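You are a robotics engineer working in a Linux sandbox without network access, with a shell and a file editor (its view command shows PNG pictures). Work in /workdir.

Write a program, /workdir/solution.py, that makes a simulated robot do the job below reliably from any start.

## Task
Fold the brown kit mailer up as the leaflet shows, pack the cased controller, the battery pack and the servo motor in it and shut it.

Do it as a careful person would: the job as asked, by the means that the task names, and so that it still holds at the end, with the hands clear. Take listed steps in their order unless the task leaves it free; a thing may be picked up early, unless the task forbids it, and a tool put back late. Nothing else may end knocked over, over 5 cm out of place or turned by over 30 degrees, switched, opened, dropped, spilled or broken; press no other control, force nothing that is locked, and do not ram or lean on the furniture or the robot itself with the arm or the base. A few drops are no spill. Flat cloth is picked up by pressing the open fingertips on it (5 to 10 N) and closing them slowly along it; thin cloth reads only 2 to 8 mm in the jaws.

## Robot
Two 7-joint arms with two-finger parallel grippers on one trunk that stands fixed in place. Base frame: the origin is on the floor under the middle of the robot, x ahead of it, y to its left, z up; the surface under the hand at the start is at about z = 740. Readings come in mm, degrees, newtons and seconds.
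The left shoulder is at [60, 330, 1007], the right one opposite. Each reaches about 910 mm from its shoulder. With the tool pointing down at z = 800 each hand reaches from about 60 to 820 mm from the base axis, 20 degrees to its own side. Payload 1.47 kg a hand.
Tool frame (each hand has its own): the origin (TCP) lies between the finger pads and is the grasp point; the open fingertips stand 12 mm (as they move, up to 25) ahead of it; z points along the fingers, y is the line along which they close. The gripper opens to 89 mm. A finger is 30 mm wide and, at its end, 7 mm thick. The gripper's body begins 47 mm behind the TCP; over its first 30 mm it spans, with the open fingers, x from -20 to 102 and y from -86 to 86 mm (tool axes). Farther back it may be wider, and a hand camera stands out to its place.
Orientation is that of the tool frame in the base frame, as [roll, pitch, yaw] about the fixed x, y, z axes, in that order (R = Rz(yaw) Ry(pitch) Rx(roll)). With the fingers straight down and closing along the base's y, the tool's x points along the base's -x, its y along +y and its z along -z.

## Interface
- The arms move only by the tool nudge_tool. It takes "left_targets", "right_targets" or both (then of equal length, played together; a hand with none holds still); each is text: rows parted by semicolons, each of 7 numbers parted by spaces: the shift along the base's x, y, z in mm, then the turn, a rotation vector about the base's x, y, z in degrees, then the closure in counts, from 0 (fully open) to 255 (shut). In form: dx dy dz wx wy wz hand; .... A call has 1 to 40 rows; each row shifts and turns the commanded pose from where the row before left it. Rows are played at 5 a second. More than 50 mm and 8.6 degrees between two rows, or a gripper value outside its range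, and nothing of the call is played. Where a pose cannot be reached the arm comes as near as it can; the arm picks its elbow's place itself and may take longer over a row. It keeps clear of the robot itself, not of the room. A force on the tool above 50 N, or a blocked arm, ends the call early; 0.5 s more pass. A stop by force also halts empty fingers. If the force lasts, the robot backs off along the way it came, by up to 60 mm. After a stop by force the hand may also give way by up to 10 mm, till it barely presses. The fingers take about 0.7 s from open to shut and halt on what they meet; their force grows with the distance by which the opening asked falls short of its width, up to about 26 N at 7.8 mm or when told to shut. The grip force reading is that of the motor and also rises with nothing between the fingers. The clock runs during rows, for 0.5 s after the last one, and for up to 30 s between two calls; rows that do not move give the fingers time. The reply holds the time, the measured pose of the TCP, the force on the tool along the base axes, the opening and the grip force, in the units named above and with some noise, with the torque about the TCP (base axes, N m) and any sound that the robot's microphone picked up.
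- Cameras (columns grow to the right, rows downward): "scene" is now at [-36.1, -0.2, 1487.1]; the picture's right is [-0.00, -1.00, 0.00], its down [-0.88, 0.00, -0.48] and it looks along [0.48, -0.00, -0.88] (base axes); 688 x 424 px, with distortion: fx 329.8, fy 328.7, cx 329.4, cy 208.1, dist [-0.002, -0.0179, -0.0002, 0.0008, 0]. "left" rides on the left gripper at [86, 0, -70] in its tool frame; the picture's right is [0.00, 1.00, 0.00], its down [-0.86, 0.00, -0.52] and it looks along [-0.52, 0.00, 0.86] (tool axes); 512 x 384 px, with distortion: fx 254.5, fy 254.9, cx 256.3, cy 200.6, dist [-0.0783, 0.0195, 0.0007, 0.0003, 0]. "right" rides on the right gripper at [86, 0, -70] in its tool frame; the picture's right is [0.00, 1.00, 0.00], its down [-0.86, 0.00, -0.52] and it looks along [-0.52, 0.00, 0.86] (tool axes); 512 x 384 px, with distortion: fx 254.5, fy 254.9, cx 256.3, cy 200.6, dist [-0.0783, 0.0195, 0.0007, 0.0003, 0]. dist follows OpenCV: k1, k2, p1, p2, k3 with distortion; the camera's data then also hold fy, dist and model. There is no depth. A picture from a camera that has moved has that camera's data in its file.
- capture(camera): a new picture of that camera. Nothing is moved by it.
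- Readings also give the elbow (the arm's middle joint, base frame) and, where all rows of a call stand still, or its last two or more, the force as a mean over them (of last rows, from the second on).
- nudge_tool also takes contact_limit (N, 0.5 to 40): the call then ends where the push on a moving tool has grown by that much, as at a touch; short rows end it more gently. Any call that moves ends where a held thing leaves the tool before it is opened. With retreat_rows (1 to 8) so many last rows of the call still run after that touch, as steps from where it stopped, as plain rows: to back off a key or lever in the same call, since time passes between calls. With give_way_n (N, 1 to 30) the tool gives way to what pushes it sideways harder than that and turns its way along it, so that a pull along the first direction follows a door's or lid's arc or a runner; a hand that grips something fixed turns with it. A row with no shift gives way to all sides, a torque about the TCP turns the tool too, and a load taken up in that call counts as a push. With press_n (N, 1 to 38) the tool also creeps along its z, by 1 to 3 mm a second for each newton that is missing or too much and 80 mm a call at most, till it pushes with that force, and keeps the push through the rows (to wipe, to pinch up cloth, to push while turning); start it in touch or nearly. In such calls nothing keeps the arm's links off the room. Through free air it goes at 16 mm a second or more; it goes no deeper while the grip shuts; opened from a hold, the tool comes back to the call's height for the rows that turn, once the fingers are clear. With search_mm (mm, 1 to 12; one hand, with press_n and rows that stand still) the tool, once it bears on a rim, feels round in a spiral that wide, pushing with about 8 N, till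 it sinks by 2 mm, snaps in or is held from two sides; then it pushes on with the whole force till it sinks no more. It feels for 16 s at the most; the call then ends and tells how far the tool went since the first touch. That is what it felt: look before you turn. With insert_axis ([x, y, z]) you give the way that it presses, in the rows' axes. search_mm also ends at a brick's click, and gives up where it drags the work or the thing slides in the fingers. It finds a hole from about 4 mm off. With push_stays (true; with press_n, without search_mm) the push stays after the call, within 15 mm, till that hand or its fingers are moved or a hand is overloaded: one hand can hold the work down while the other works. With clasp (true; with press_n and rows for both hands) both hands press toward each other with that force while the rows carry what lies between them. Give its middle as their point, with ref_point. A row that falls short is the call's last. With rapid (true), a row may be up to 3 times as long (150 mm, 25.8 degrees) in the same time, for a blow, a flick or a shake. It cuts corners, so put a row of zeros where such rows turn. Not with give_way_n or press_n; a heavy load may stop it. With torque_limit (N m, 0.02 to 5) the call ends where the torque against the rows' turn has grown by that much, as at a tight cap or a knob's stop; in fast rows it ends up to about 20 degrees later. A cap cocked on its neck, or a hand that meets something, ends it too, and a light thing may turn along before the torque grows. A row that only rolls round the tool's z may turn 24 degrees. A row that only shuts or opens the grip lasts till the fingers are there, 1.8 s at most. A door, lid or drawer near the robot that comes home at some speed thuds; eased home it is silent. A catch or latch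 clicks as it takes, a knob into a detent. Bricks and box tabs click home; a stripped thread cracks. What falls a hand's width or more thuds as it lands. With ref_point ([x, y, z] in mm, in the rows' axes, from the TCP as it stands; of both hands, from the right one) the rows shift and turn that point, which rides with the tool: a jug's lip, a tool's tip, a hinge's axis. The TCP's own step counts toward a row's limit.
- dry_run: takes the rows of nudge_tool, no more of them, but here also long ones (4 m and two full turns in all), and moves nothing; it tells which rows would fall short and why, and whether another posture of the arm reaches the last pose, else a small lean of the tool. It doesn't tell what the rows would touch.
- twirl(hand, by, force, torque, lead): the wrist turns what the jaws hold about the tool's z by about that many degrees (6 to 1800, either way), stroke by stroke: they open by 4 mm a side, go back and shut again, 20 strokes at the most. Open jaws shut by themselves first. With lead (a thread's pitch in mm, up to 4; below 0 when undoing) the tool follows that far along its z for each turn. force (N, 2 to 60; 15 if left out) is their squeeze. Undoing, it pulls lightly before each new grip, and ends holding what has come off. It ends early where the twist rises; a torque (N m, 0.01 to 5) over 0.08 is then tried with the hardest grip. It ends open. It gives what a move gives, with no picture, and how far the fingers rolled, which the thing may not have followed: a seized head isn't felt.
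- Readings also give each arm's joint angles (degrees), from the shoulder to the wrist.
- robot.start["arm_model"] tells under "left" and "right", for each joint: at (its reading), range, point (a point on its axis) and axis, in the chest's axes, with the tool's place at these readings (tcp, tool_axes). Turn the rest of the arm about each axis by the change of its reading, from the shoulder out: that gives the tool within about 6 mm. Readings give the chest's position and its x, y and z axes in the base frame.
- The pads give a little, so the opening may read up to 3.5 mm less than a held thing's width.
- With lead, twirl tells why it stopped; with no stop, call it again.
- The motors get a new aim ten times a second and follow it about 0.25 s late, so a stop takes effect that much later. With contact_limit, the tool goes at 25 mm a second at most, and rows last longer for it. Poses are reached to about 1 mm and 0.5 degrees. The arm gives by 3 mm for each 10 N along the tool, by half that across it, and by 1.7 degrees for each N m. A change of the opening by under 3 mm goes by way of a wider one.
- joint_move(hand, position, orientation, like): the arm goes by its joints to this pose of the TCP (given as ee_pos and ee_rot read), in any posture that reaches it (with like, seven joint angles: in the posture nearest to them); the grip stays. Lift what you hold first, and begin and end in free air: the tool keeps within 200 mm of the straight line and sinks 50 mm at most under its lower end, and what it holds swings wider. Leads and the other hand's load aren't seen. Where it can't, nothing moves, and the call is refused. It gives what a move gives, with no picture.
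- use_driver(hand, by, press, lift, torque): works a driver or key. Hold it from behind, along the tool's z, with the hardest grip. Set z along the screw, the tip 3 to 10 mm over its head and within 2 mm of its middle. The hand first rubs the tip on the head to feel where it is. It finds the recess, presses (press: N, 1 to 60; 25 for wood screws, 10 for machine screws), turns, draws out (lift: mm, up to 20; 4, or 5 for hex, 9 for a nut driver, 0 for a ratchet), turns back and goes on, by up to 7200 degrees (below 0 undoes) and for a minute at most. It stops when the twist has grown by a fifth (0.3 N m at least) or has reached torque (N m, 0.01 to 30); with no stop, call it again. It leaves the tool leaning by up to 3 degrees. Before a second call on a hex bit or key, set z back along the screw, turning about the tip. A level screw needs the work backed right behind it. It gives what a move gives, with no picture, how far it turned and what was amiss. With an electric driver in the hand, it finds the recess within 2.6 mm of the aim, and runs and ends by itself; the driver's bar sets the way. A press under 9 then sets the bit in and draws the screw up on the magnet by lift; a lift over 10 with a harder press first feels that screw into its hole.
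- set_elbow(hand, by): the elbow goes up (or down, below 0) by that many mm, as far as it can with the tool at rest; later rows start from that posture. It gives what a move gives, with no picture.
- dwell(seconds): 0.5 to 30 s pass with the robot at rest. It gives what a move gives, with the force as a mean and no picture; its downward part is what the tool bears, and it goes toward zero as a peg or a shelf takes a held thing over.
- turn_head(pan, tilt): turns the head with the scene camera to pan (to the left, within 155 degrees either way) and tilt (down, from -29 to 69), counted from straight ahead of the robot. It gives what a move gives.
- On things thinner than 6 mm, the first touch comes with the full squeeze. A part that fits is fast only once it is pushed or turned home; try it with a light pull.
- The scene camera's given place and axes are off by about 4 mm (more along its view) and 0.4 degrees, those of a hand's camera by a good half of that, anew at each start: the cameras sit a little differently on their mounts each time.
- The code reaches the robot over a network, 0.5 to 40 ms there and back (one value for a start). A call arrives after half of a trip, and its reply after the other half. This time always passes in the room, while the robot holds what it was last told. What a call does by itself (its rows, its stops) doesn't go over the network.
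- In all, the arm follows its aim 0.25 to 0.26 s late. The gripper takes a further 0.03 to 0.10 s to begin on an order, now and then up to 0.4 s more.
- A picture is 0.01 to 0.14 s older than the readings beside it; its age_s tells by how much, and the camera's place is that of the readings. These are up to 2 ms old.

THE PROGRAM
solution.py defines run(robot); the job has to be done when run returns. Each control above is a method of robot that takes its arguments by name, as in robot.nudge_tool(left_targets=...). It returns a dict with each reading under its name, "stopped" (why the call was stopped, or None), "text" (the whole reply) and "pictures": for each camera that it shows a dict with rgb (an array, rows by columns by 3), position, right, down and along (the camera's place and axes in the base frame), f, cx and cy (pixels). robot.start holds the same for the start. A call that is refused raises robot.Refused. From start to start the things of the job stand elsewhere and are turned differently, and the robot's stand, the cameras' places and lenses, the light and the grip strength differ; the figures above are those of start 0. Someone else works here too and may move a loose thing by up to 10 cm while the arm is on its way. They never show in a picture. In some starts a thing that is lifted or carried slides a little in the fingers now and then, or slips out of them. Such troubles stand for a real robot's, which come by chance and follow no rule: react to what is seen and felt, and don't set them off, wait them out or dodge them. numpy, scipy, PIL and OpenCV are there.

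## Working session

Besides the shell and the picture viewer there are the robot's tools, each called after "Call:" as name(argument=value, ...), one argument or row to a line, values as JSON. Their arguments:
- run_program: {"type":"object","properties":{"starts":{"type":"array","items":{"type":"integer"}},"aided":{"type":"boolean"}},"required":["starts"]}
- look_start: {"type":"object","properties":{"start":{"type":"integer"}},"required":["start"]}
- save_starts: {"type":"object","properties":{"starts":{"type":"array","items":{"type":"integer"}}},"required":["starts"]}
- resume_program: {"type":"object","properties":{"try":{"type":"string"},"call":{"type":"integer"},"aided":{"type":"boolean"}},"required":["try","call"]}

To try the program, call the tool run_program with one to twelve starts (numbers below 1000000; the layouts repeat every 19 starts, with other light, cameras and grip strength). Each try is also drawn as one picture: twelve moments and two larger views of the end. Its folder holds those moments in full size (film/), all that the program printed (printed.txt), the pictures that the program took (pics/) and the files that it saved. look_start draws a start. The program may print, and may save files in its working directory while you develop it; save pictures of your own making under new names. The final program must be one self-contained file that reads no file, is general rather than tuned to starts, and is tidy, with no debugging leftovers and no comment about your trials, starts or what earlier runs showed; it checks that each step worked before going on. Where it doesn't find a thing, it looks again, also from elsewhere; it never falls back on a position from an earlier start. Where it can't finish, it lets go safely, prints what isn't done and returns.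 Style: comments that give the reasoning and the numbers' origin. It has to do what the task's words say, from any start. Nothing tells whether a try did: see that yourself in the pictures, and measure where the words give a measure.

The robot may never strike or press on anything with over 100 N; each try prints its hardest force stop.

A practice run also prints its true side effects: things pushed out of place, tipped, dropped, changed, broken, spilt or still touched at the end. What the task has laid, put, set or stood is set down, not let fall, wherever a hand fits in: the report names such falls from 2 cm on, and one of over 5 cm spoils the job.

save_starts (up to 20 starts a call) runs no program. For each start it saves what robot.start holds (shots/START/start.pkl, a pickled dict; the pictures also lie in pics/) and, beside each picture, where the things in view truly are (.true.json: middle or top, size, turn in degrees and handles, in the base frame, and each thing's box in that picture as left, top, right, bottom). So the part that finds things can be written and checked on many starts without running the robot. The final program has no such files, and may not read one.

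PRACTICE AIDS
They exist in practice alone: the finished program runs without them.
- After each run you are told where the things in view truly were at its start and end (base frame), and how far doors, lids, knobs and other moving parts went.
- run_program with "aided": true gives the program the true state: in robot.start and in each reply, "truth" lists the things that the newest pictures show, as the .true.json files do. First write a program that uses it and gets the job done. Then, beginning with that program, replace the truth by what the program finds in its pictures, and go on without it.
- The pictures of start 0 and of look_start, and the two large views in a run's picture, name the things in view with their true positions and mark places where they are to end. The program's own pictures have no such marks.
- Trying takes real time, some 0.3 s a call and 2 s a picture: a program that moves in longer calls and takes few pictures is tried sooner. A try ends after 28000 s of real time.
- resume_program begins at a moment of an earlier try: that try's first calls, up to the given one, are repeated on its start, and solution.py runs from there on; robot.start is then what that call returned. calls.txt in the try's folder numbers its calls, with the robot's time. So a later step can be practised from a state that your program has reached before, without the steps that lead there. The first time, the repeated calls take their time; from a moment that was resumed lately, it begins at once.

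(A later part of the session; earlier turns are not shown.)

```bash
cd /workdir; wc -l dev/*.py; ls runs | tail -20
```

```text
   201 dev/core.py
   182 dev/core_v1.py
   191 dev/core_v2.py
    13 dev/crop.py
    20 dev/e1.py
    20 dev/e2.py
    20 dev/e2_backlift.py
    17 dev/e3.py
    21 dev/e4.py
    16 dev/e5.py
    30 dev/e6.py
    16 dev/e7.py
    24 dev/e8.py
    17 dev/e9.py
     8 dev/ed.py
    35 dev/fake.py
   326 dev/fold.py
    75 dev/harness.py
    45 dev/harness_v1.py
   125 dev/job.py
    78 dev/kin.py
    23 dev/lib0.py
   100 dev/lib1.py
     9 dev/m.py
    48 dev/main.py
    12 dev/mk.py
    14 dev/mont.py
   129 dev/parts.py
     4 dev/pk.py
    13 dev/rect.py
   265 dev/stages.py
   266 dev/stages_v1.py
   265 dev/stages_v2.py
    17 dev/top.py
   228 dev/vision.py
   197 dev/vision_v1.py
    10 dev/vt.py
     9 dev/vt1.py
    11 dev/x.py
     6 dev/y.py
  3106 total
055_start3
055_start4
055_start5
055_start6
056_start0
056_start3
057_start3
058_start10
058_start11
058_start12
058_start13
058_start15
058_start16
058_start17
058_start18
058_start19
058_start8
058_start9
059_start15
060_start15
```

```bash
cd /workdir/dev; cat core.py vision.py
```

```text
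import re
from collections import namedtuple
from contextlib import suppress

import cv2
import numpy as np
from numpy.linalg import norm
from scipy.optimize import least_squares
from scipy.spatial.transform import Rotation

LEFT, RIGHT = 1, -1
NAME = {LEFT: "left", RIGHT: "right"}
SHOULDER = {LEFT: (60, 330), RIGHT: (60, -330)}
CARD, TABLE = 2.9, 740
HALF_X, HALF_Y, WALL = 56.5, 103.3, 65

Part = namedtuple("Part", "name colour coloured_area label length width height")
CONTROLLER = Part("cased controller", "blue", 72 * 46, 53, 72, 46, 18)
BATTERY = Part("battery pack", "green", 56 * 52, 41, 56, 52, 17)
SERVO = Part("servo motor", "yellow", 32 * 15, 32, 54, 43, 20)
PARTS = CONTROLLER, BATTERY, SERVO


def vec(*values):
    return np.array(values, float)


def sin(degrees):
    return np.sin(np.radians(degrees))


def cos(degrees):
    return np.cos(np.radians(degrees))


def turn(x=0.0, y=0.0, z=0.0):
    """Matrix of a rotation vector given in degrees."""
    return Rotation.from_rotvec([x, y, z], degrees=True).as_matrix()


def pose(x, y, z, cam, lean=(0, 0), gap=0, side=LEFT):
    """A hand's pose: the point between its fingertips, the azimuth on which its camera
    stands out, the lean of its body toward +x and +y, and the opening.
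    With side=RIGHT the pose is mirrored in the plane y = 0."""
    return vec(x, side * y, z, side * cam, lean[0], side * lean[1], gap)


def shifted(p, x=0.0, y=0.0, z=0.0, gap=None):
    q = p + vec(x, y, z, 0, 0, 0, 0)
    if gap is not None:
        q[6] = gap
    return q


def attitude(p):
    return turn(-p[5], p[4]) @ turn(z=p[3]) @ np.diag([1.0, -1.0, -1.0])


def tip_ahead(gap):
    """The fingers ride on 55 mm links: their tips are 12 mm (open) to 24.5 mm ahead of the TCP."""
    return np.sqrt(55.0 ** 2 - (gap / 2 - 9.0) ** 2) - 29.9


class Frame:
    """A level frame on the table, given in the robot's base frame."""

    def __init__(self, x=0.0, y=0.0, yaw=0.0):
        self.origin, self.yaw, self.axes = vec(x, y, TABLE), yaw, turn(z=yaw)

    def to_base(self, p):
        return np.r_[self.origin + self.axes @ p[:3], p[3] + self.yaw, self.axes[:2, :2] @ p[4:6], p[6]]

    def from_base(self, p):
        return np.r_[(p[:3] - self.origin) @ self.axes, p[3] - self.yaw, p[4:6] @ self.axes[:2, :2], p[6]]


class Trouble(Exception):
    """A step did not work."""


class Arms:
    """Moves the fingertips along paths given in self.frame."""

    def __init__(self, robot):
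        self.robot, self.reading = robot, robot.start
        self.frame = Frame()
        self.heard = ""
        self.aim = {}
        for hand in NAME:
            self.aim[hand] = self._measured(hand, min(self.opening(hand), 89))

    def opening(self, hand):
        return self.reading[NAME[hand] + "_gripper_width"]

    def _base_force(self, hand):
        name = NAME[hand]
        return np.array(self.reading.get(name + "_mean force", self.reading[name + "_ft_force"]))

    def force(self, hand):
        return self._base_force(hand) @ self.frame.axes

    @staticmethod
    def _unwrapped(hand, p):
        # The last joint cannot pass the azimuth at which the camera points back along the
        # forearm, some 145 degrees to the hand's own side, so azimuths are counted from there.
        p[3] = hand * ((hand * p[3] - 145) % 360 - 215)
        return p

    def _measured(self, hand, gap, unloaded=True):
        axes = Rotation.from_euler("xyz", self.reading[NAME[hand] + "_ee_rot"], degrees=True).as_matrix()
        tip = self.reading[NAME[hand] + "_ee_pos"] + axes[:, 2] * tip_ahead(gap)
        if unloaded:
            # The arm gives 0.3 mm/N along the tool and half that across it.
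            tip = tip - axes @ (self._base_force(hand) @ axes * vec(0.15, 0.15, 0.3))
        up = -axes[:, 2]
        level = max(np.hypot(up[0], up[1]), 1e-9)
        lean = up[:2] / level * np.degrees(np.arctan2(level, up[2]))
        cam = turn(lean[1], -lean[0]) @ axes[:, 0]
        return self._unwrapped(hand, np.r_[tip, np.degrees(np.arctan2(cam[1], cam[0])), lean, gap])

    def at(self, hand):
        """The pose that the hand was last told to take."""
        return self.frame.from_base(self.aim[hand])

    def tip(self, hand):
        """Where the fingertips really are."""
        return self.frame.from_base(self._measured(hand, self.opening(hand), unloaded=False))[:3]

    def _steps(self, hands, goals, step):
        """Cuts the way through the goals (goals by hands by 7) into the poses of single rows."""
        steps = [np.array([self.aim[hand] for hand in hands])]
        for goal in goals:
            change = goal - steps[-1]
            count = max(norm(change[:, :3], axis=1).max() / step, norm(change[:, 3:6], axis=1).max() / 7.5)
            steps += list(np.linspace(steps[-1], goal, max(int(np.ceil(count - 0.05)), 1) + 1)[1:])
        return np.array(steps[1:])

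    @staticmethod
    def _row(p, q):
        before, after = attitude(p), attitude(q)
        shift = q[:3] - after[:, 2] * tip_ahead(q[6]) - p[:3] + before[:, 2] * tip_ahead(p[6])
        spin = Rotation.from_matrix(after @ before.T).as_rotvec(degrees=True)
        return "%.3f %.3f %.3f %.3f %.3f %.3f %d" % (*shift, *spin, round(255 * (1 - q[6] / 89)))

    def move_both(self, paths, step=28, rest=0, carrying=False, **options):
        """Plays a path (a pose or a list of poses) for each hand, at most `step` mm a row,
        then `rest` still rows. Returns whether a contact_limit ended it."""
        paths = {hand: np.atleast_2d(path) for hand, path in paths.items()}
        steps = np.array([[self._unwrapped(hand, self.frame.to_base(path[min(i, len(path) - 1)]))
                           for hand, path in paths.items()] for i in range(max(map(len, paths.values())) + rest)])
        while len(steps):
            steps = self._steps(paths, steps, step)
            targets = {}
            for i, hand in enumerate(paths):
                way = [self.aim[hand], *steps[:40, i]]
                targets[NAME[hand] + "_targets"] = ";".join(map(self._row, way, way[1:]))
            self.reading = self.robot.nudge_tool(**targets, **options)
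            self.heard += self.reading["text"]
            stopped, short = self.reading["stopped"], "out of reach" in self.reading["text"]
            last_row = re.search(r"in row (\d+)", stopped or "")
            played = min(max(int(last_row[1]), 1) if last_row else 40, len(steps))
            self.aim.update(zip(paths, steps[played - 1]))
            # Rows are relative, so the aim is taken anew from the readings wherever they tell it.
            for hand in NAME if stopped else paths:
                now = self._measured(hand, self.aim[hand][6], unloaded=not stopped)
                if stopped or short or (rest and played == len(steps) and norm(self.force(hand)) < 2.2):
                    self.aim[hand] = now
                elif "press_n" in options:
                    self.aim[hand][:3] = now[:3]
            steps = steps[played:]
            if stopped and "left the tool" in stopped and not carrying:
                continue  # card that gives way between the fingers reads like a lost load
            if short or (stopped and ("contact_limit" not in options or "left the tool" in stopped)):
                raise Trouble(stopped or "a pose is out of reach")
            if stopped:
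                return True
        return False

    def move(self, hand, path, step=28, rest=0, **options):
        return self.move_both({hand: path}, step, rest, **options)

    def reach(self, hand, path, step=28):
        """Moves through free air, and makes up for any error that earlier pressing has left in the aim."""
        self.move(hand, path, step, rest=1)
        if norm(self.at(hand)[:3] - path[-1][:3]) > 1.5:
            self.move(hand, path[-1], rest=1)

    def wait(self, hand, seconds):
        self.move(hand, self.at(hand), rest=round(5 * seconds) - 1)

    def press(self, hand, newtons, along=(0, 0, -1), path=None, step=28, rest=6):
        """Pushes with a set force, standing still or along a short path."""
        axis = self.frame.axes @ along / norm(along)
        self.move(hand, self.at(hand) if path is None else path, step, rest,
                  press_n=newtons, insert_axis=axis.tolist())

    def unwind(self, hand):
        """Brings an arm to its plain posture: elbow up and the last joint in mid range."""
        self.reading = self.robot.joint_move(hand=NAME[hand], position=[420, hand * 300, 1020],
                                             orientation=[180, 0, 0], like=[5, -20, 0, 128, 0, 72, 5])
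        self.aim[hand] = self._measured(hand, self.aim[hand][6])


# ---------------------------------------------------------------- the mailer's shape

def _panels():
    """The blank, measured from pictures of it. X runs from the middle of the base to the lid
    and Y to the left. Each panel is a convex outline with the creases between it and the base;
    a crease is (name, the axis that crosses it, its place on that axis)."""
    def strip(x0, x1, y0, y1):
        return [(x0, y0), (x1, y0), (x1, y1), (x0, y1)]

    front, back = [("front", 0, -HALF_X)], [("back", 0, HALF_X)]
    lid = [("lid", 0, HALF_X + WALL)] + back
    flap = [(230.5, 88), (268, 88), (283, 82), (288.6, 68)]
    panels = [(strip(-HALF_X, HALF_X, -HALF_Y, HALF_Y), []), (strip(-121, -HALF_X, -100, 100), front),
              (strip(HALF_X, 121.5, -100, 100), back), (strip(121.5, 230.5, -92, 92), lid),
              (flap + [(x, -y) for x, y in flap], [("flap", 0, 230.5)] + lid)]
    ear = np.array([(58.5, 100), (118, 100), (118, 128), (104, 152), (58.5, 152)])
    wing = [(226, 92), (205, 147), (172, 147), (145, 132), (128, 110), (123, 92)]
    for side, name in NAME.items():
        outer = [(name + " outer", 1, side * HALF_Y)]
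        top = [(name + " top", 1, side * 168.3)] + outer
        panels += [(np.array(outline) * (1, side), creases) for outline, creases in (
            (ear * (-1, 1), [(name + " front ear", 1, side * 100)] + front),
            (ear, [(name + " back ear", 1, side * 100)] + back),
            (wing, [(name + " wing", 1, side * 92)] + lid),
            (strip(-HALF_X, HALF_X, HALF_Y, 168.3), outer), (strip(-HALF_X, HALF_X, 168.3, 175.2), top),
            (strip(-52, 52, 175.2, 238), [(name + " inner", 1, side * 175.2)] + top))]
    return panels


PANELS = _panels()


def corners(state):
    """The corners of both faces of each panel in the base frame, for a dict of the mailer's
    x, y, yaw, crease angles and "rock", by which the whole tips about the back crease."""
    solids, axes = [], turn(z=state["yaw"])
    for outline, creases in PANELS:
        p = np.array([(x, y, z) for x, y in outline for z in (-CARD / 2, CARD / 2)])
        for name, axis, place in creases + [("rock", 0, HALF_X)]:
            angle = state.get(name, 0) * np.sign(place)
            u, z = p[:, axis] - place, p[:, 2].copy()
            p[:, axis], p[:, 2] = place + u * cos(angle) - z * sin(angle), u * sin(angle) + z * cos(angle)
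        solids.append(p @ axes.T + vec(state["x"], state["y"], TABLE + CARD / 2))
    return solids


# ---------------------------------------------------------------- pictures

class View:
    """One picture with the lens's distortion taken out. `state` holds, under (camera, 0..5),
    how far the camera sits off its given place (mm) and axes (degrees)."""

    def __init__(self, camera, picture):
        self.camera = camera
        self.position = np.array(picture["position"])
        self.axes = np.array([picture["right"], picture["down"], picture["along"]])
        self.focal, self.centre = vec(picture["f"], picture["fy"]), vec(picture["cx"], picture["cy"])
        lens = np.array([[picture["f"], 0, picture["cx"]], [0, picture["fy"], picture["cy"]], [0, 0, 1]])
        self.rgb = cv2.undistort(np.float32(picture["rgb"]), lens, np.array(picture["dist"], float))
        # In any light, greenness is 0.07 to 0.11 on the table and under 0.03 on card, wall and robot.
        # Redness is 0.22 higher on card than on the table, whose own value tells the colour cast.
        red, green, blue = np.moveaxis(cv2.GaussianBlur(self.rgb, (0, 0), 0.7) + 5, 2, 0)
        greenness = cv2.blur((2 * green - red - blue) / (2 * green + red + blue), (3, 3))
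        redness = (red - green) / (red + green)
        redness -= np.median(np.r_[redness[abs(greenness - 0.09) < 0.03], -0.13])
        self.table = (abs(redness) < 0.07) & (greenness > 0.04)
        # The floor and the leaflet's drawings have the card's colour too, so only what is seen
        # within the table's outline and borders on the table counts.
        top = cv2.morphologyEx(np.uint8(self.table), cv2.MORPH_OPEN, np.ones((5, 5)))
        border = cv2.dilate(top, np.ones((7, 7))) > 0
        if top.any():
            cv2.fillConvexPoly(top, cv2.convexHull(cv2.findNonZero(top)), 1)
        patches = cv2.connectedComponents(top & (redness > 0.16))[1]
        self.card = (patches > 0) & np.isin(patches, patches[border])

    def project(self, points, state):
        error = [state.get((self.camera, i), 0) for i in range(6)]
        q = (points - self.position) @ self.axes.T @ turn(*error[3:]) + error[:3]
        return q[..., :2] / np.maximum(q[..., 2:], 1) * self.focal + self.centre

    @staticmethod
    def sample(image, pixels):
        return cv2.remap(np.float32(image), np.float32(pixels), None, cv2.INTER_LINEAR)

    def plan(self, image, state, middle, half, mm):
        """The image laid on a level square round `middle`: rows run along x, columns along y."""
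        steps = np.arange(-half, half + mm / 2, mm)
        grid = np.stack(np.meshgrid(steps, steps, 0, indexing="ij"), -1)[:, :, 0]
        return self.sample(image, self.project(grid + middle, state))

    def silhouette(self, state):
        mask = np.zeros(self.card.shape, np.uint8)
        for solid in corners(state):
            cv2.fillConvexPoly(mask, cv2.convexHull(np.int32(16 * self.project(solid, state))), 1, shift=4)
        return mask

    def misfit(self, state):
        """The share of the expected shape in which bare table shows."""
        inside = cv2.erode(self.silhouette(state), np.ones((3, 3)))
        return (inside & self.table).sum() / (inside.sum() + 1)

    def edges(self, state, reach):
        """Seeks the border of card and table within `reach` mm of the expected outline. Gives, for
        each find, the two corners of its edge, the share of the way between them, the edge's normal
        (in mm per pixel) and the pixel."""
        solids, probes, first = corners(state), [], 0
        points = np.vstack(solids)
        pixels = self.project(points, state)
        scale = (points - self.position) @ self.axes[2] / self.focal[0]
        for solid in solids:
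            hull = first + cv2.convexHull(np.float32(pixels[first:first + len(solid)]), returnPoints=False)[:, 0]
            first += len(solid)
            for i, j in zip(hull, np.roll(hull, -1)):
                if min(scale[i], scale[j]) > 0.1 and norm(pixels[j] - pixels[i]) > 3:
                    probes += [(i, j, w) for w in np.linspace(0, 1, int(norm(points[j] - points[i]) / 5) + 1)[1:-1]]
        i, j, w = np.reshape(probes, (-1, 3)).T
        i, j, w = i.astype(int), j.astype(int), w[:, None]
        along = pixels[j] - pixels[i]
        normal, at = along[:, ::-1] * (1, -1) / norm(along, axis=1, keepdims=True), pixels[i] + w * along
        size = (scale[i] + scale[j])[:, None] / 2
        steps = np.arange(-24, 24.1, 0.5)
        lines = at[:, None] + steps[:, None] * normal[:, None]
        red, card, table = (self.sample(image, lines) for image in (self.rgb @ vec(1, -1, 0), self.card, self.table))
        # The border lies where the colour is midway between that 2.5 pixels to either side.
        excess = red[:, 5:-5] - (red[:, :-10] + red[:, 10:]) / 2
        offset = steps[5:-6] + 0.5 * excess[:, :-1] / np.maximum(excess[:, :-1] - excess[:, 1:], 1e-6)
        good = (excess[:, :-1] > 0) & (excess[:, 1:] <= 0) & (card[:, :-11] > 0.9) & (table[:, 10:-1] > 0.9)
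        good &= (abs(offset) * size < reach + size) & (self.sample(self.silhouette(state), lines[:, [52, 55]]).sum(1, keepdims=True) < 0.3)
        best = np.argmax(good * (1000 + red[:, 3:-8] - red[:, 8:-3]), axis=1)
        found = at + np.take_along_axis(offset, best[:, None], 1) * normal
        return [x[good.any(1)] for x in (i, j, w, normal * size, found)]


def fit(views, state, free, reaches=(12, 6, 3)):
    """Adjusts the entries of `state` named in `free` (with the spread expected of each) until the
    mailer's outline lies on the pictures. Gives the new state and the length of outline matched."""
    names, spread = list(free), vec(*free.values())
    prior = values = vec(*[state.get(name, 0) for name in names])

    def misses(values):
        trial = {**state, **dict(zip(names, values))}
        points, parts = np.vstack(corners(trial)), []
        for view, (i, j, w, normal, found) in zip(views, finds):
            pixels = view.project(points, trial)
            parts.append((((1 - w) * pixels[i] + w * pixels[j] - found) * normal).sum(1))
        return np.concatenate(parts)

    for reach in reaches:
        finds = [view.edges(state, reach) for view in views]
        soft = reach / 4
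        values = least_squares(lambda v: np.r_[soft * np.arctan(misses(v) / soft) / 2, (v - prior) / spread],
                               values, x_scale=spread, ftol=1e-4).x
        state = {**state, **dict(zip(names, values))}
    return state, 5 * (abs(misses(values)) < 2).sum()


def blobs(mask):
    """The outlines in a mask as arrays of (row, column), the largest first."""
    outlines = cv2.findContours(np.uint8(mask), cv2.RETR_EXTERNAL, cv2.CHAIN_APPROX_NONE)[0]
    return [np.ascontiguousarray(o[:, 0, ::-1]) for o in sorted(outlines, key=cv2.contourArea, reverse=True)]


def seek_mailer(view, state):
    """Slides and turns the mailer's shape over the whole table till card is inside and table round it."""
    middle, best = vec(450, 0, TABLE), (-np.inf,)
    seen = view.plan(np.float32(view.card) - view.table, state, middle, 600, 4)
    for yaw in range(-90, 91, 4):
        shape = view.plan(view.silhouette({**state, "yaw": yaw}), state, vec(state["x"], state["y"], TABLE), 340, 4)
        ring = cv2.dilate(shape, np.ones((11, 11))) - shape
        score = cv2.filter2D(seen, -1, shape / (shape.sum() + 1) - ring / (ring.sum() + 1))
        best = max(best, (score.max(), *np.unravel_index(score.argmax(), score.shape), yaw))
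    return {**state, "x": middle[0] - 600 + 4 * best[1], "y": middle[1] - 600 + 4 * best[2], "yaw": best[3]}


def crease_angle(views, state, name):
    """The angle of one crease that best explains the pictures; the expected one where they cannot tell."""
    seen = np.concatenate([(np.float32(view.card) - view.table).ravel() for view in views])

    def score(angle):
        shape = np.concatenate([view.silhouette({**state, name: angle}).ravel() for view in views])
        return seen @ shape - abs(angle - state.get(name, 0))
    return max(range(0, 111, 5), key=score)


def table_outline(view, state):
    middle = vec(600, 0, TABLE)
    green = cv2.morphologyEx(view.plan(view.table, state, middle, 900, 3), cv2.MORPH_OPEN, np.ones((7, 7)))
    parts = [part for part in blobs(green > 0.5) if cv2.contourArea(part) > 5000]
    return np.float32(3 * cv2.convexHull(np.vstack(parts))[:, 0] - 900 + middle[:2])


def label_near(view, state, part, near):
    """Each part bears a label, 15 mm wide, along its middle. Gives its x, y and direction,
    and how well it stands out."""
    mm, half, best = 0.8, 52, (-np.inf,)
    red, green, blue = np.moveaxis(cv2.blur(view.plan(view.rgb, state, near, half, mm), (3, 3)) + 8, 2, 0)
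    # Glare makes a case as bright as its label, but a trace of its tint stays.
    tint = {"blue": np.log(blue / red), "green": np.log(green ** 2 / (red * blue)),
            "yellow": (blue - red) / 150}[part.colour]
    tint = np.log(np.maximum(tint - np.percentile(tint[45:-45, 45:-45], 10), 0) + 0.15)
    x, y = mm * np.mgrid[-40:41, -40:41]
    for angle in range(0, 180, 2):
        outside = np.maximum(abs(x * cos(angle) + y * sin(angle)) - part.label / 2,
                             abs(y * cos(angle) - x * sin(angle)) - 7.5)
        label = np.clip(0.5 - outside, 0, 1)
        ring = np.clip(4.5 - outside, 0, 1) - label
        score = cv2.matchTemplate(np.float32(tint), np.float32(ring / ring.sum() - label / label.sum()), cv2.TM_CCORR)
        best = max(best, (score.max(), *np.unravel_index(score.argmax(), score.shape), angle))
    return vec(*(near[:2] - half + mm * (40 + vec(*best[1:3]))), best[3]), best[0]


def spots_like(view, state, part, near, within):
    """Yields (x, y, direction of the long side) for whatever has the part's colour and size."""
    mm, middle = within / 300, vec(*near[:2], TABLE + part.height)
    red, green, blue = np.moveaxis(view.plan(view.rgb, state, middle, within, mm) + 8, 2, 0)
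    colour = {"blue": (blue > 1.35 * green) & (blue > 1.8 * red),
              "green": (green > 1.35 * blue) & (green > 1.45 * red),
              "yellow": (green > 1.75 * blue) & (red > green) & (green > 50)}[part.colour]
    size = int(6 / mm) | 1
    for outline in blobs(cv2.morphologyEx(np.uint8(colour), cv2.MORPH_CLOSE, np.ones((size, size)))):
        hull = cv2.convexHull(outline)
        if 0.4 < cv2.contourArea(hull) * mm ** 2 / part.coloured_area < 1.9:
            centre = middle + vec(*(mm * vec(*cv2.minAreaRect(hull)[0]) - within), 0)
            spot, contrast = label_near(view, state, part, centre)
            if contrast > 0.42:  # midway between plain blue furniture and a label in glare
                yield spot
```

```bash
cd /workdir/dev; cat job.py parts.py main.py
```

```text
# ---------------------------------------------------------------- keeping track of things

# What a fit may adjust, with the spread expected of each (mm or degrees).
PLACE = {"x": 10, "y": 10, "yaw": 3}
MOUNTS = {(camera, i): spread if i < 3 else spread / 10
          for camera, spread in (("scene", 3), ("left", 1.8), ("right", 1.8)) for i in range(6)}
CREASES = dict.fromkeys(["front", "back", "lid", "flap"] + [
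    f"{side} {panel}" for side in NAME.values() for panel in ("front ear", "back ear", "wing")], 6)


class Job(Arms):
    """The robot with what it has seen. self.frame is the mailer's unless a part is being handled."""

    def __init__(self, robot):
        super().__init__(robot)
        self.state = {"x": 450, "y": 0, "yaw": 0}
        self.views, self.table, self.loaded = {}, None, None

    def note(self, changes):
        self.state = {**self.state, **changes}
        self.frame = Frame(self.state["x"], self.state["y"], self.state["yaw"])

    def angle(self, crease):
        return self.state.get(crease, 0)

    def look(self, camera):
        self.views[camera] = View(camera, self.robot.capture(camera=camera)["pictures"][camera])
        return self.views[camera]

    def overview(self):
        """A picture of the whole table, with the hands out of the way."""
        self.frame = Frame()
        for hand in NAME:
            self.unwind(hand)
        self.move_both({hand: pose(300, 450, 260, 0, side=hand) for hand in NAME}, step=45, rest=1)
        return self.look("scene")

    def hover(self, cam):
        """Pictures from both hands, held over the mailer's two sides. They turn only half as far
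        as the mailer is turned, which keeps both of them in reach."""
        self.frame = Frame(self.state["x"], self.state["y"], self.state["yaw"] / 2)
        # The flap on the raised lid shows only from higher up.
        height = 290 if self.angle("flap") > 20 + self.angle("lid") else 195
        self.move_both({hand: pose(20, 195, height, cam, gap=89, side=hand) for hand in NAME}, step=45, rest=2)
        return [self.look(name) for name in NAME.values()]

    def survey(self):
        """Finds the table and the flat blank. Five pictures of that known shape also tell how each
        camera sits on its mount, which brings the error from 10 mm down to 1 mm."""
        scene = self.overview()
        self.note(fit([scene], seek_mailer(scene, self.state), PLACE)[0])
        if scene.misfit(self.state) > 0.04:
            self.robot.turn_head(pan=np.degrees(np.arctan2(self.state["y"], self.state["x"])), tilt=58)
            raise Trouble("the flat mailer is not to be seen")
        views = [scene] + self.hover(-90) + self.hover(90)
        state = fit(views, self.state, {**PLACE, **MOUNTS}, (16, 8, 4, 3))[0]
        if max(view.misfit(state) for view in views) > 0.04:
            raise Trouble("the pictures of the flat mailer do not agree")
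        self.note(state)
        self.views["scene"], self.table = scene, table_outline(scene, state)

    def locate(self, views=None, creases=()):
        """Finds the mailer anew, first near where it was, then all over the table. The angles of
        `creases` are sought over their whole range."""
        views = views or [self.look("scene")]
        for everywhere in (False, True):
            state = fit(views, seek_mailer(views[0], self.state) if everywhere else self.state, PLACE, (16, 8))[0]
            for crease in creases:
                state[crease] = crease_angle(views, state, crease)
            shut = state.get("lid", 0) >= 85  # then the outline tells nothing more of the creases
            state, matched = fit(views, state, PLACE if shut else {**PLACE, **CREASES, "rock": 1})
            if matched > 150 and views[0].misfit(state) < 0.03:
                return self.note(state)
        raise Trouble("the mailer does not look as it should")

    def inspect(self, creases=()):
        """Looks at the mailer with all three cameras. The hands must be clear of it."""
        def up_and_out(hand):
            x, y, z, cam = self.at(hand)[:4]
            return pose(x, hand * max(hand * y, 195), max(z, 195), cam, gap=self.at(hand)[6])

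        self.move_both({hand: up_and_out(hand) for hand in NAME}, step=45)
        for hand in NAME:
            self.unwind(hand)
        from_above = self.hover(90)
        self.locate([self.look("scene")] + from_above, creases)

    def confirm(self, angles, slack=20):
        """Checks that creases rest no more than `slack` degrees short of the given angles."""
        self.note(angles)
        self.inspect(angles)
        for crease, angle in angles.items():
            if self.angle(crease) < angle - slack:
                raise Trouble(f"the {crease} crease has sprung back to {self.angle(crease):.0f} degrees")

    def edge(self):
        """The x of the table's near edge."""
        return self.table[:, 0].min()

    def inside_table(self, spot):
        return cv2.pointPolygonTest(self.table, (spot[0], spot[1]), True)

    def spots(self, view, part, near=(500, 0), within=690):
        """Where a picture shows that part on the table, the nearest find first."""
        return sorted((spot for spot in spots_like(view, self.state, part, near, within) if self.inside_table(spot) > 0),
                      key=lambda spot: norm(spot[:2] - near[:2]))

    def find(self, part):
        """Where a part lies on the table: from the last picture, else with the hands out of the way
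        and then with the head turned."""
        def pictures():
            yield self.views["scene"]
            yield self.overview()
            for pan in (30, -30):
                self.robot.turn_head(pan=pan, tilt=58)
                view = self.look("scene")
                self.robot.turn_head(pan=0, tilt=58)
                yield view

        for view in pictures():
            for spot in self.spots(view, part):
                return spot
        raise Trouble(f"the {part.name} is not to be seen")


# ---------------------------------------------------------------- the parts

# Where each part goes (Y in the mailer): side by side, with a finger's thickness between them and
# all within 86 mm of the middle, since the lid's wings come down just outside that.
SLOT = {CONTROLLER: -54, BATTERY: 53, SERVO: -3}


def nearer_hand(spot):
    return LEFT if spot[1] > 0 else RIGHT


def from_shoulder(spot):
    """Distance and bearing of a spot from the shoulder on its side."""
    x, y = spot[:2] - SHOULDER[nearer_hand(spot)]
    return np.hypot(x, y), np.degrees(np.arctan2(y, x))


def pick_up(job, part, spot, cam, lean, across=False):
    """Grips a part by its long sides (with `across`, by either pair), the camera as near azimuth `cam`
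    as that allows and the hand leaning toward it. job.frame is then the part's; gives the grip in it."""
    hand, quarter = nearer_hand(spot), 90 if across else 180
    # Others work here too, so it is looked at again from above and once more between the open fingers.
    height = 70
    for _ in range(8):
        turns = round((cam - spot[2]) / quarter) * quarter
        width = part.length if turns % 180 else part.width
        job.frame = Frame(spot[0], spot[1], spot[2] + turns)
        grip = pose(0.4 * lean, 0, 4.5 + 15 * abs(sin(lean)) + 5 * (part is SERVO), 0, (lean, 0), min(width + 24, 89))
        job.move(hand, shifted(grip, z=max(height, 25)), rest=2)
        touched = height == 0 and job.move(hand, grip, step=5, contact_limit=4)
        seen = next(iter(job.spots(job.look(NAME[hand]), part, spot, 180)), None)
        same = seen is not None and norm(seen[:2] - spot[:2]) < 13 and abs(sin(seen[2] - spot[2])) < 0.2
        if same and height == 0 and not touched:
            # The fingers meet it slowly; 8 mm short of its width they have their full force.
            job.move(hand, [shifted(grip, gap=width + more) for more in (12, 6, 2, -2, -6, -12)], rest=2)
            if not width - 8 < job.opening(hand) < width + 2:
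                break
            job.loaded = hand
            return job.at(hand)
        if height == 0:
            job.move(hand, shifted(job.at(hand), z=70))
        elif seen is None:
            break
        height = 0 if height and norm(seen[:2] - spot[:2]) < 25 else 70
        spot = spot if seen is None else seen
    raise Trouble(f"the fingers have missed the {part.name}")


def set_down(job, hand, p, release=12):
    """Lowers the load toward p till it touches, which is early if it has slid in the fingers.
    The hand recoils from a touch, so it bears down lightly once more before it opens by `release` mm."""
    down = (p - job.at(hand))[:3]
    job.move(hand, p, step=2, contact_limit=3, carrying=True)
    job.press(hand, 1.5, down, rest=5)
    job.move(hand, shifted(job.at(hand), gap=min(job.opening(hand) + release, 89)), rest=3)
    job.loaded = None


def set_aside(job, part, swept=()):
    """Moves a part to the side if it lies where the hands work or the card (`swept`) will pass,
    or too far off for the upright grip that packing needs."""
    def room(spot):
        margins = [abs(spot[1]) - 330, job.inside_table(spot) - 45, 600 - from_shoulder(spot)[0]]
        margins += [-cv2.pointPolygonTest(shape, (spot[0], spot[1]), True) - 48 for shape in swept]
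        return min(margins + [norm(spot[:2] - other[:2]) - 80 for other in others])

    spot = job.find(part)
    others = [other for kind in PARTS if kind is not part
              for other in job.spots(job.views["scene"], kind)]
    if room(spot) > 0:
        return spot
    hand, (distance, bearing) = nearer_hand(spot), from_shoulder(spot)
    places = [vec(x, hand * y) for x in range(340, 621, 20) for y in range(360, 581, 20)]
    place = min(places, key=lambda p: (-min(room(p), 30), norm(p - spot[:2])))
    # Upright, a hand reaches 700 mm from its shoulder; leaning back, farther.
    grip = pick_up(job, part, spot, bearing, -np.clip((distance - 620) / 6, 0, 28), across=distance > 620)
    job.move(hand, shifted(grip, z=28), step=14, carrying=True)
    job.frame = Frame(*place, job.frame.yaw)
    job.move(hand, [shifted(grip, z=28), shifted(grip, z=12)], rest=1, carrying=True)
    set_down(job, hand, shifted(grip, z=-3))
    job.move(hand, shifted(job.at(hand), z=100))
    return vec(*place, spot[2])


def clear_the_way(job):
    here = vec(job.state["x"], job.state["y"], job.state["yaw"])
    swept = [cv2.convexHull(np.float32(solid[:, :2])) for place in np.linspace(here, (*near_place(job), 0), 6)
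             for solid in corners(dict(zip(PLACE, place)))]
    for part in PARTS:
        set_aside(job, part, swept)
        job.overview()
    job.inspect()


def in_mailer(job, part):
    """Whether the last inspection shows a part inside the walls."""
    middle = job.state["x"], job.state["y"]
    spots = [Frame(*middle, job.state["yaw"]).from_base(pose(*spot[:2], 0, 0))
             for name in NAME.values() for spot in job.spots(job.views[name], part, middle, 150)]
    return any(abs(spot[0]) < HALF_X and abs(spot[1]) < HALF_Y for spot in spots)


def pack(job, part):
    if in_mailer(job, part):
        return
    spot = set_aside(job, part)
    hand = nearer_hand(spot)
    # In the mailer the camera points to the robot and the hand leans 10 degrees that way, clear of the
    # lid. Beside a wall it also leans inward, since its knuckles are wider than the fingers.
    grip = pick_up(job, part, spot, -75 * hand, 10)
    job.move(hand, shifted(grip, z=28), step=14, carrying=True)
    job.note({})
    lean = 0 if part is SERVO else -16 * np.sign(SLOT[part])
    down = pose(-6, hand * SLOT[part], CARD + grip[2] + part.width / 2 * abs(sin(lean)), -180,
                (-10, hand * lean), grip[6], hand)
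    up = vec(0, sin(lean), cos(lean))
    # It is carried low, and turned where the camera swings clear of the wing.
    turning = [pose(-20, 280, grip[2] + 28, cam, (10 * cos(cam), 10 * sin(cam)), grip[6], hand)
               for cam in np.linspace(hand * job.at(hand)[3], -160, 6)]
    job.move(hand, turning + [pose(-20, 190, 105, -170, (-10, 0), grip[6], hand), shifted(down, *(85 * up)),
                              shifted(down, *(25 * up))], rest=1, carrying=True)
    set_down(job, hand, shifted(down, *(-2 * up)), 6 if lean else 3.5)
    job.move(hand, shifted(job.at(hand), *(90 * up)), step=12)
    job.move(hand, pose(-30, 250, 130, -160, side=hand))
    job.inspect()
    if not in_mailer(job, part):
        raise Trouble(f"the {part.name} is not in the mailer")


# ---------------------------------------------------------------- the job

STEPS = [("find the mailer", Job.survey), ("clear the work place", clear_the_way),
         ("fold up the front wall", fold_front_wall), ("fold up the back wall", fold_back_wall),
         *[(f"fold in the {NAME[hand]} ears", fold_ears, hand) for hand in (RIGHT, LEFT)],
         *[(f"lock the {NAME[hand]} side wall", lock_side_wall, hand) for hand in (RIGHT, LEFT)],
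         *[(f"pack the {part.name}", pack, part) for part in PARTS],
         *[(f"fold the lid's {NAME[hand]} wing", fold_wing, hand) for hand in (LEFT, RIGHT)],
         ("fold the tuck flap", fold_flap, RIGHT), ("shut the lid", shut_lid, LEFT)]


def free_hands(job):
    """Sets down what is held, lets go of the card and lifts both hands clear."""
    job.note({})
    for hand in NAME:
        with suppress(Trouble, job.robot.Refused):
            p = job.at(hand)
            if job.loaded == hand and job.opening(hand) > p[6] + 5:
                set_down(job, hand, shifted(p, z=8 - p[2]))
            let_go(job, hand)
    job.loaded = None


def attempt(job, step, *arguments):
    """Runs a step, which checks its own result, up to five times. Gives what went wrong, or None."""
    failure = None
    for _ in range(5):
        try:
            if failure and job.table is not None:
                job.inspect([*CREASES, "left outer", "right outer"])
            step(job, *arguments)
            return None
        except (Trouble, job.robot.Refused) as trouble:
            failure = str(trouble)
            free_hands(job)
    return failure


def run(robot):
    job = Job(robot)
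    for number, (_, *step) in enumerate(STEPS):
        failure = attempt(job, *step)
        if failure:
            print(f"Stopped: {failure}. Not done: {', '.join(what for what, *_ in STEPS[number:])}.")
            return
    print("The mailer is folded, packed and shut.")
```

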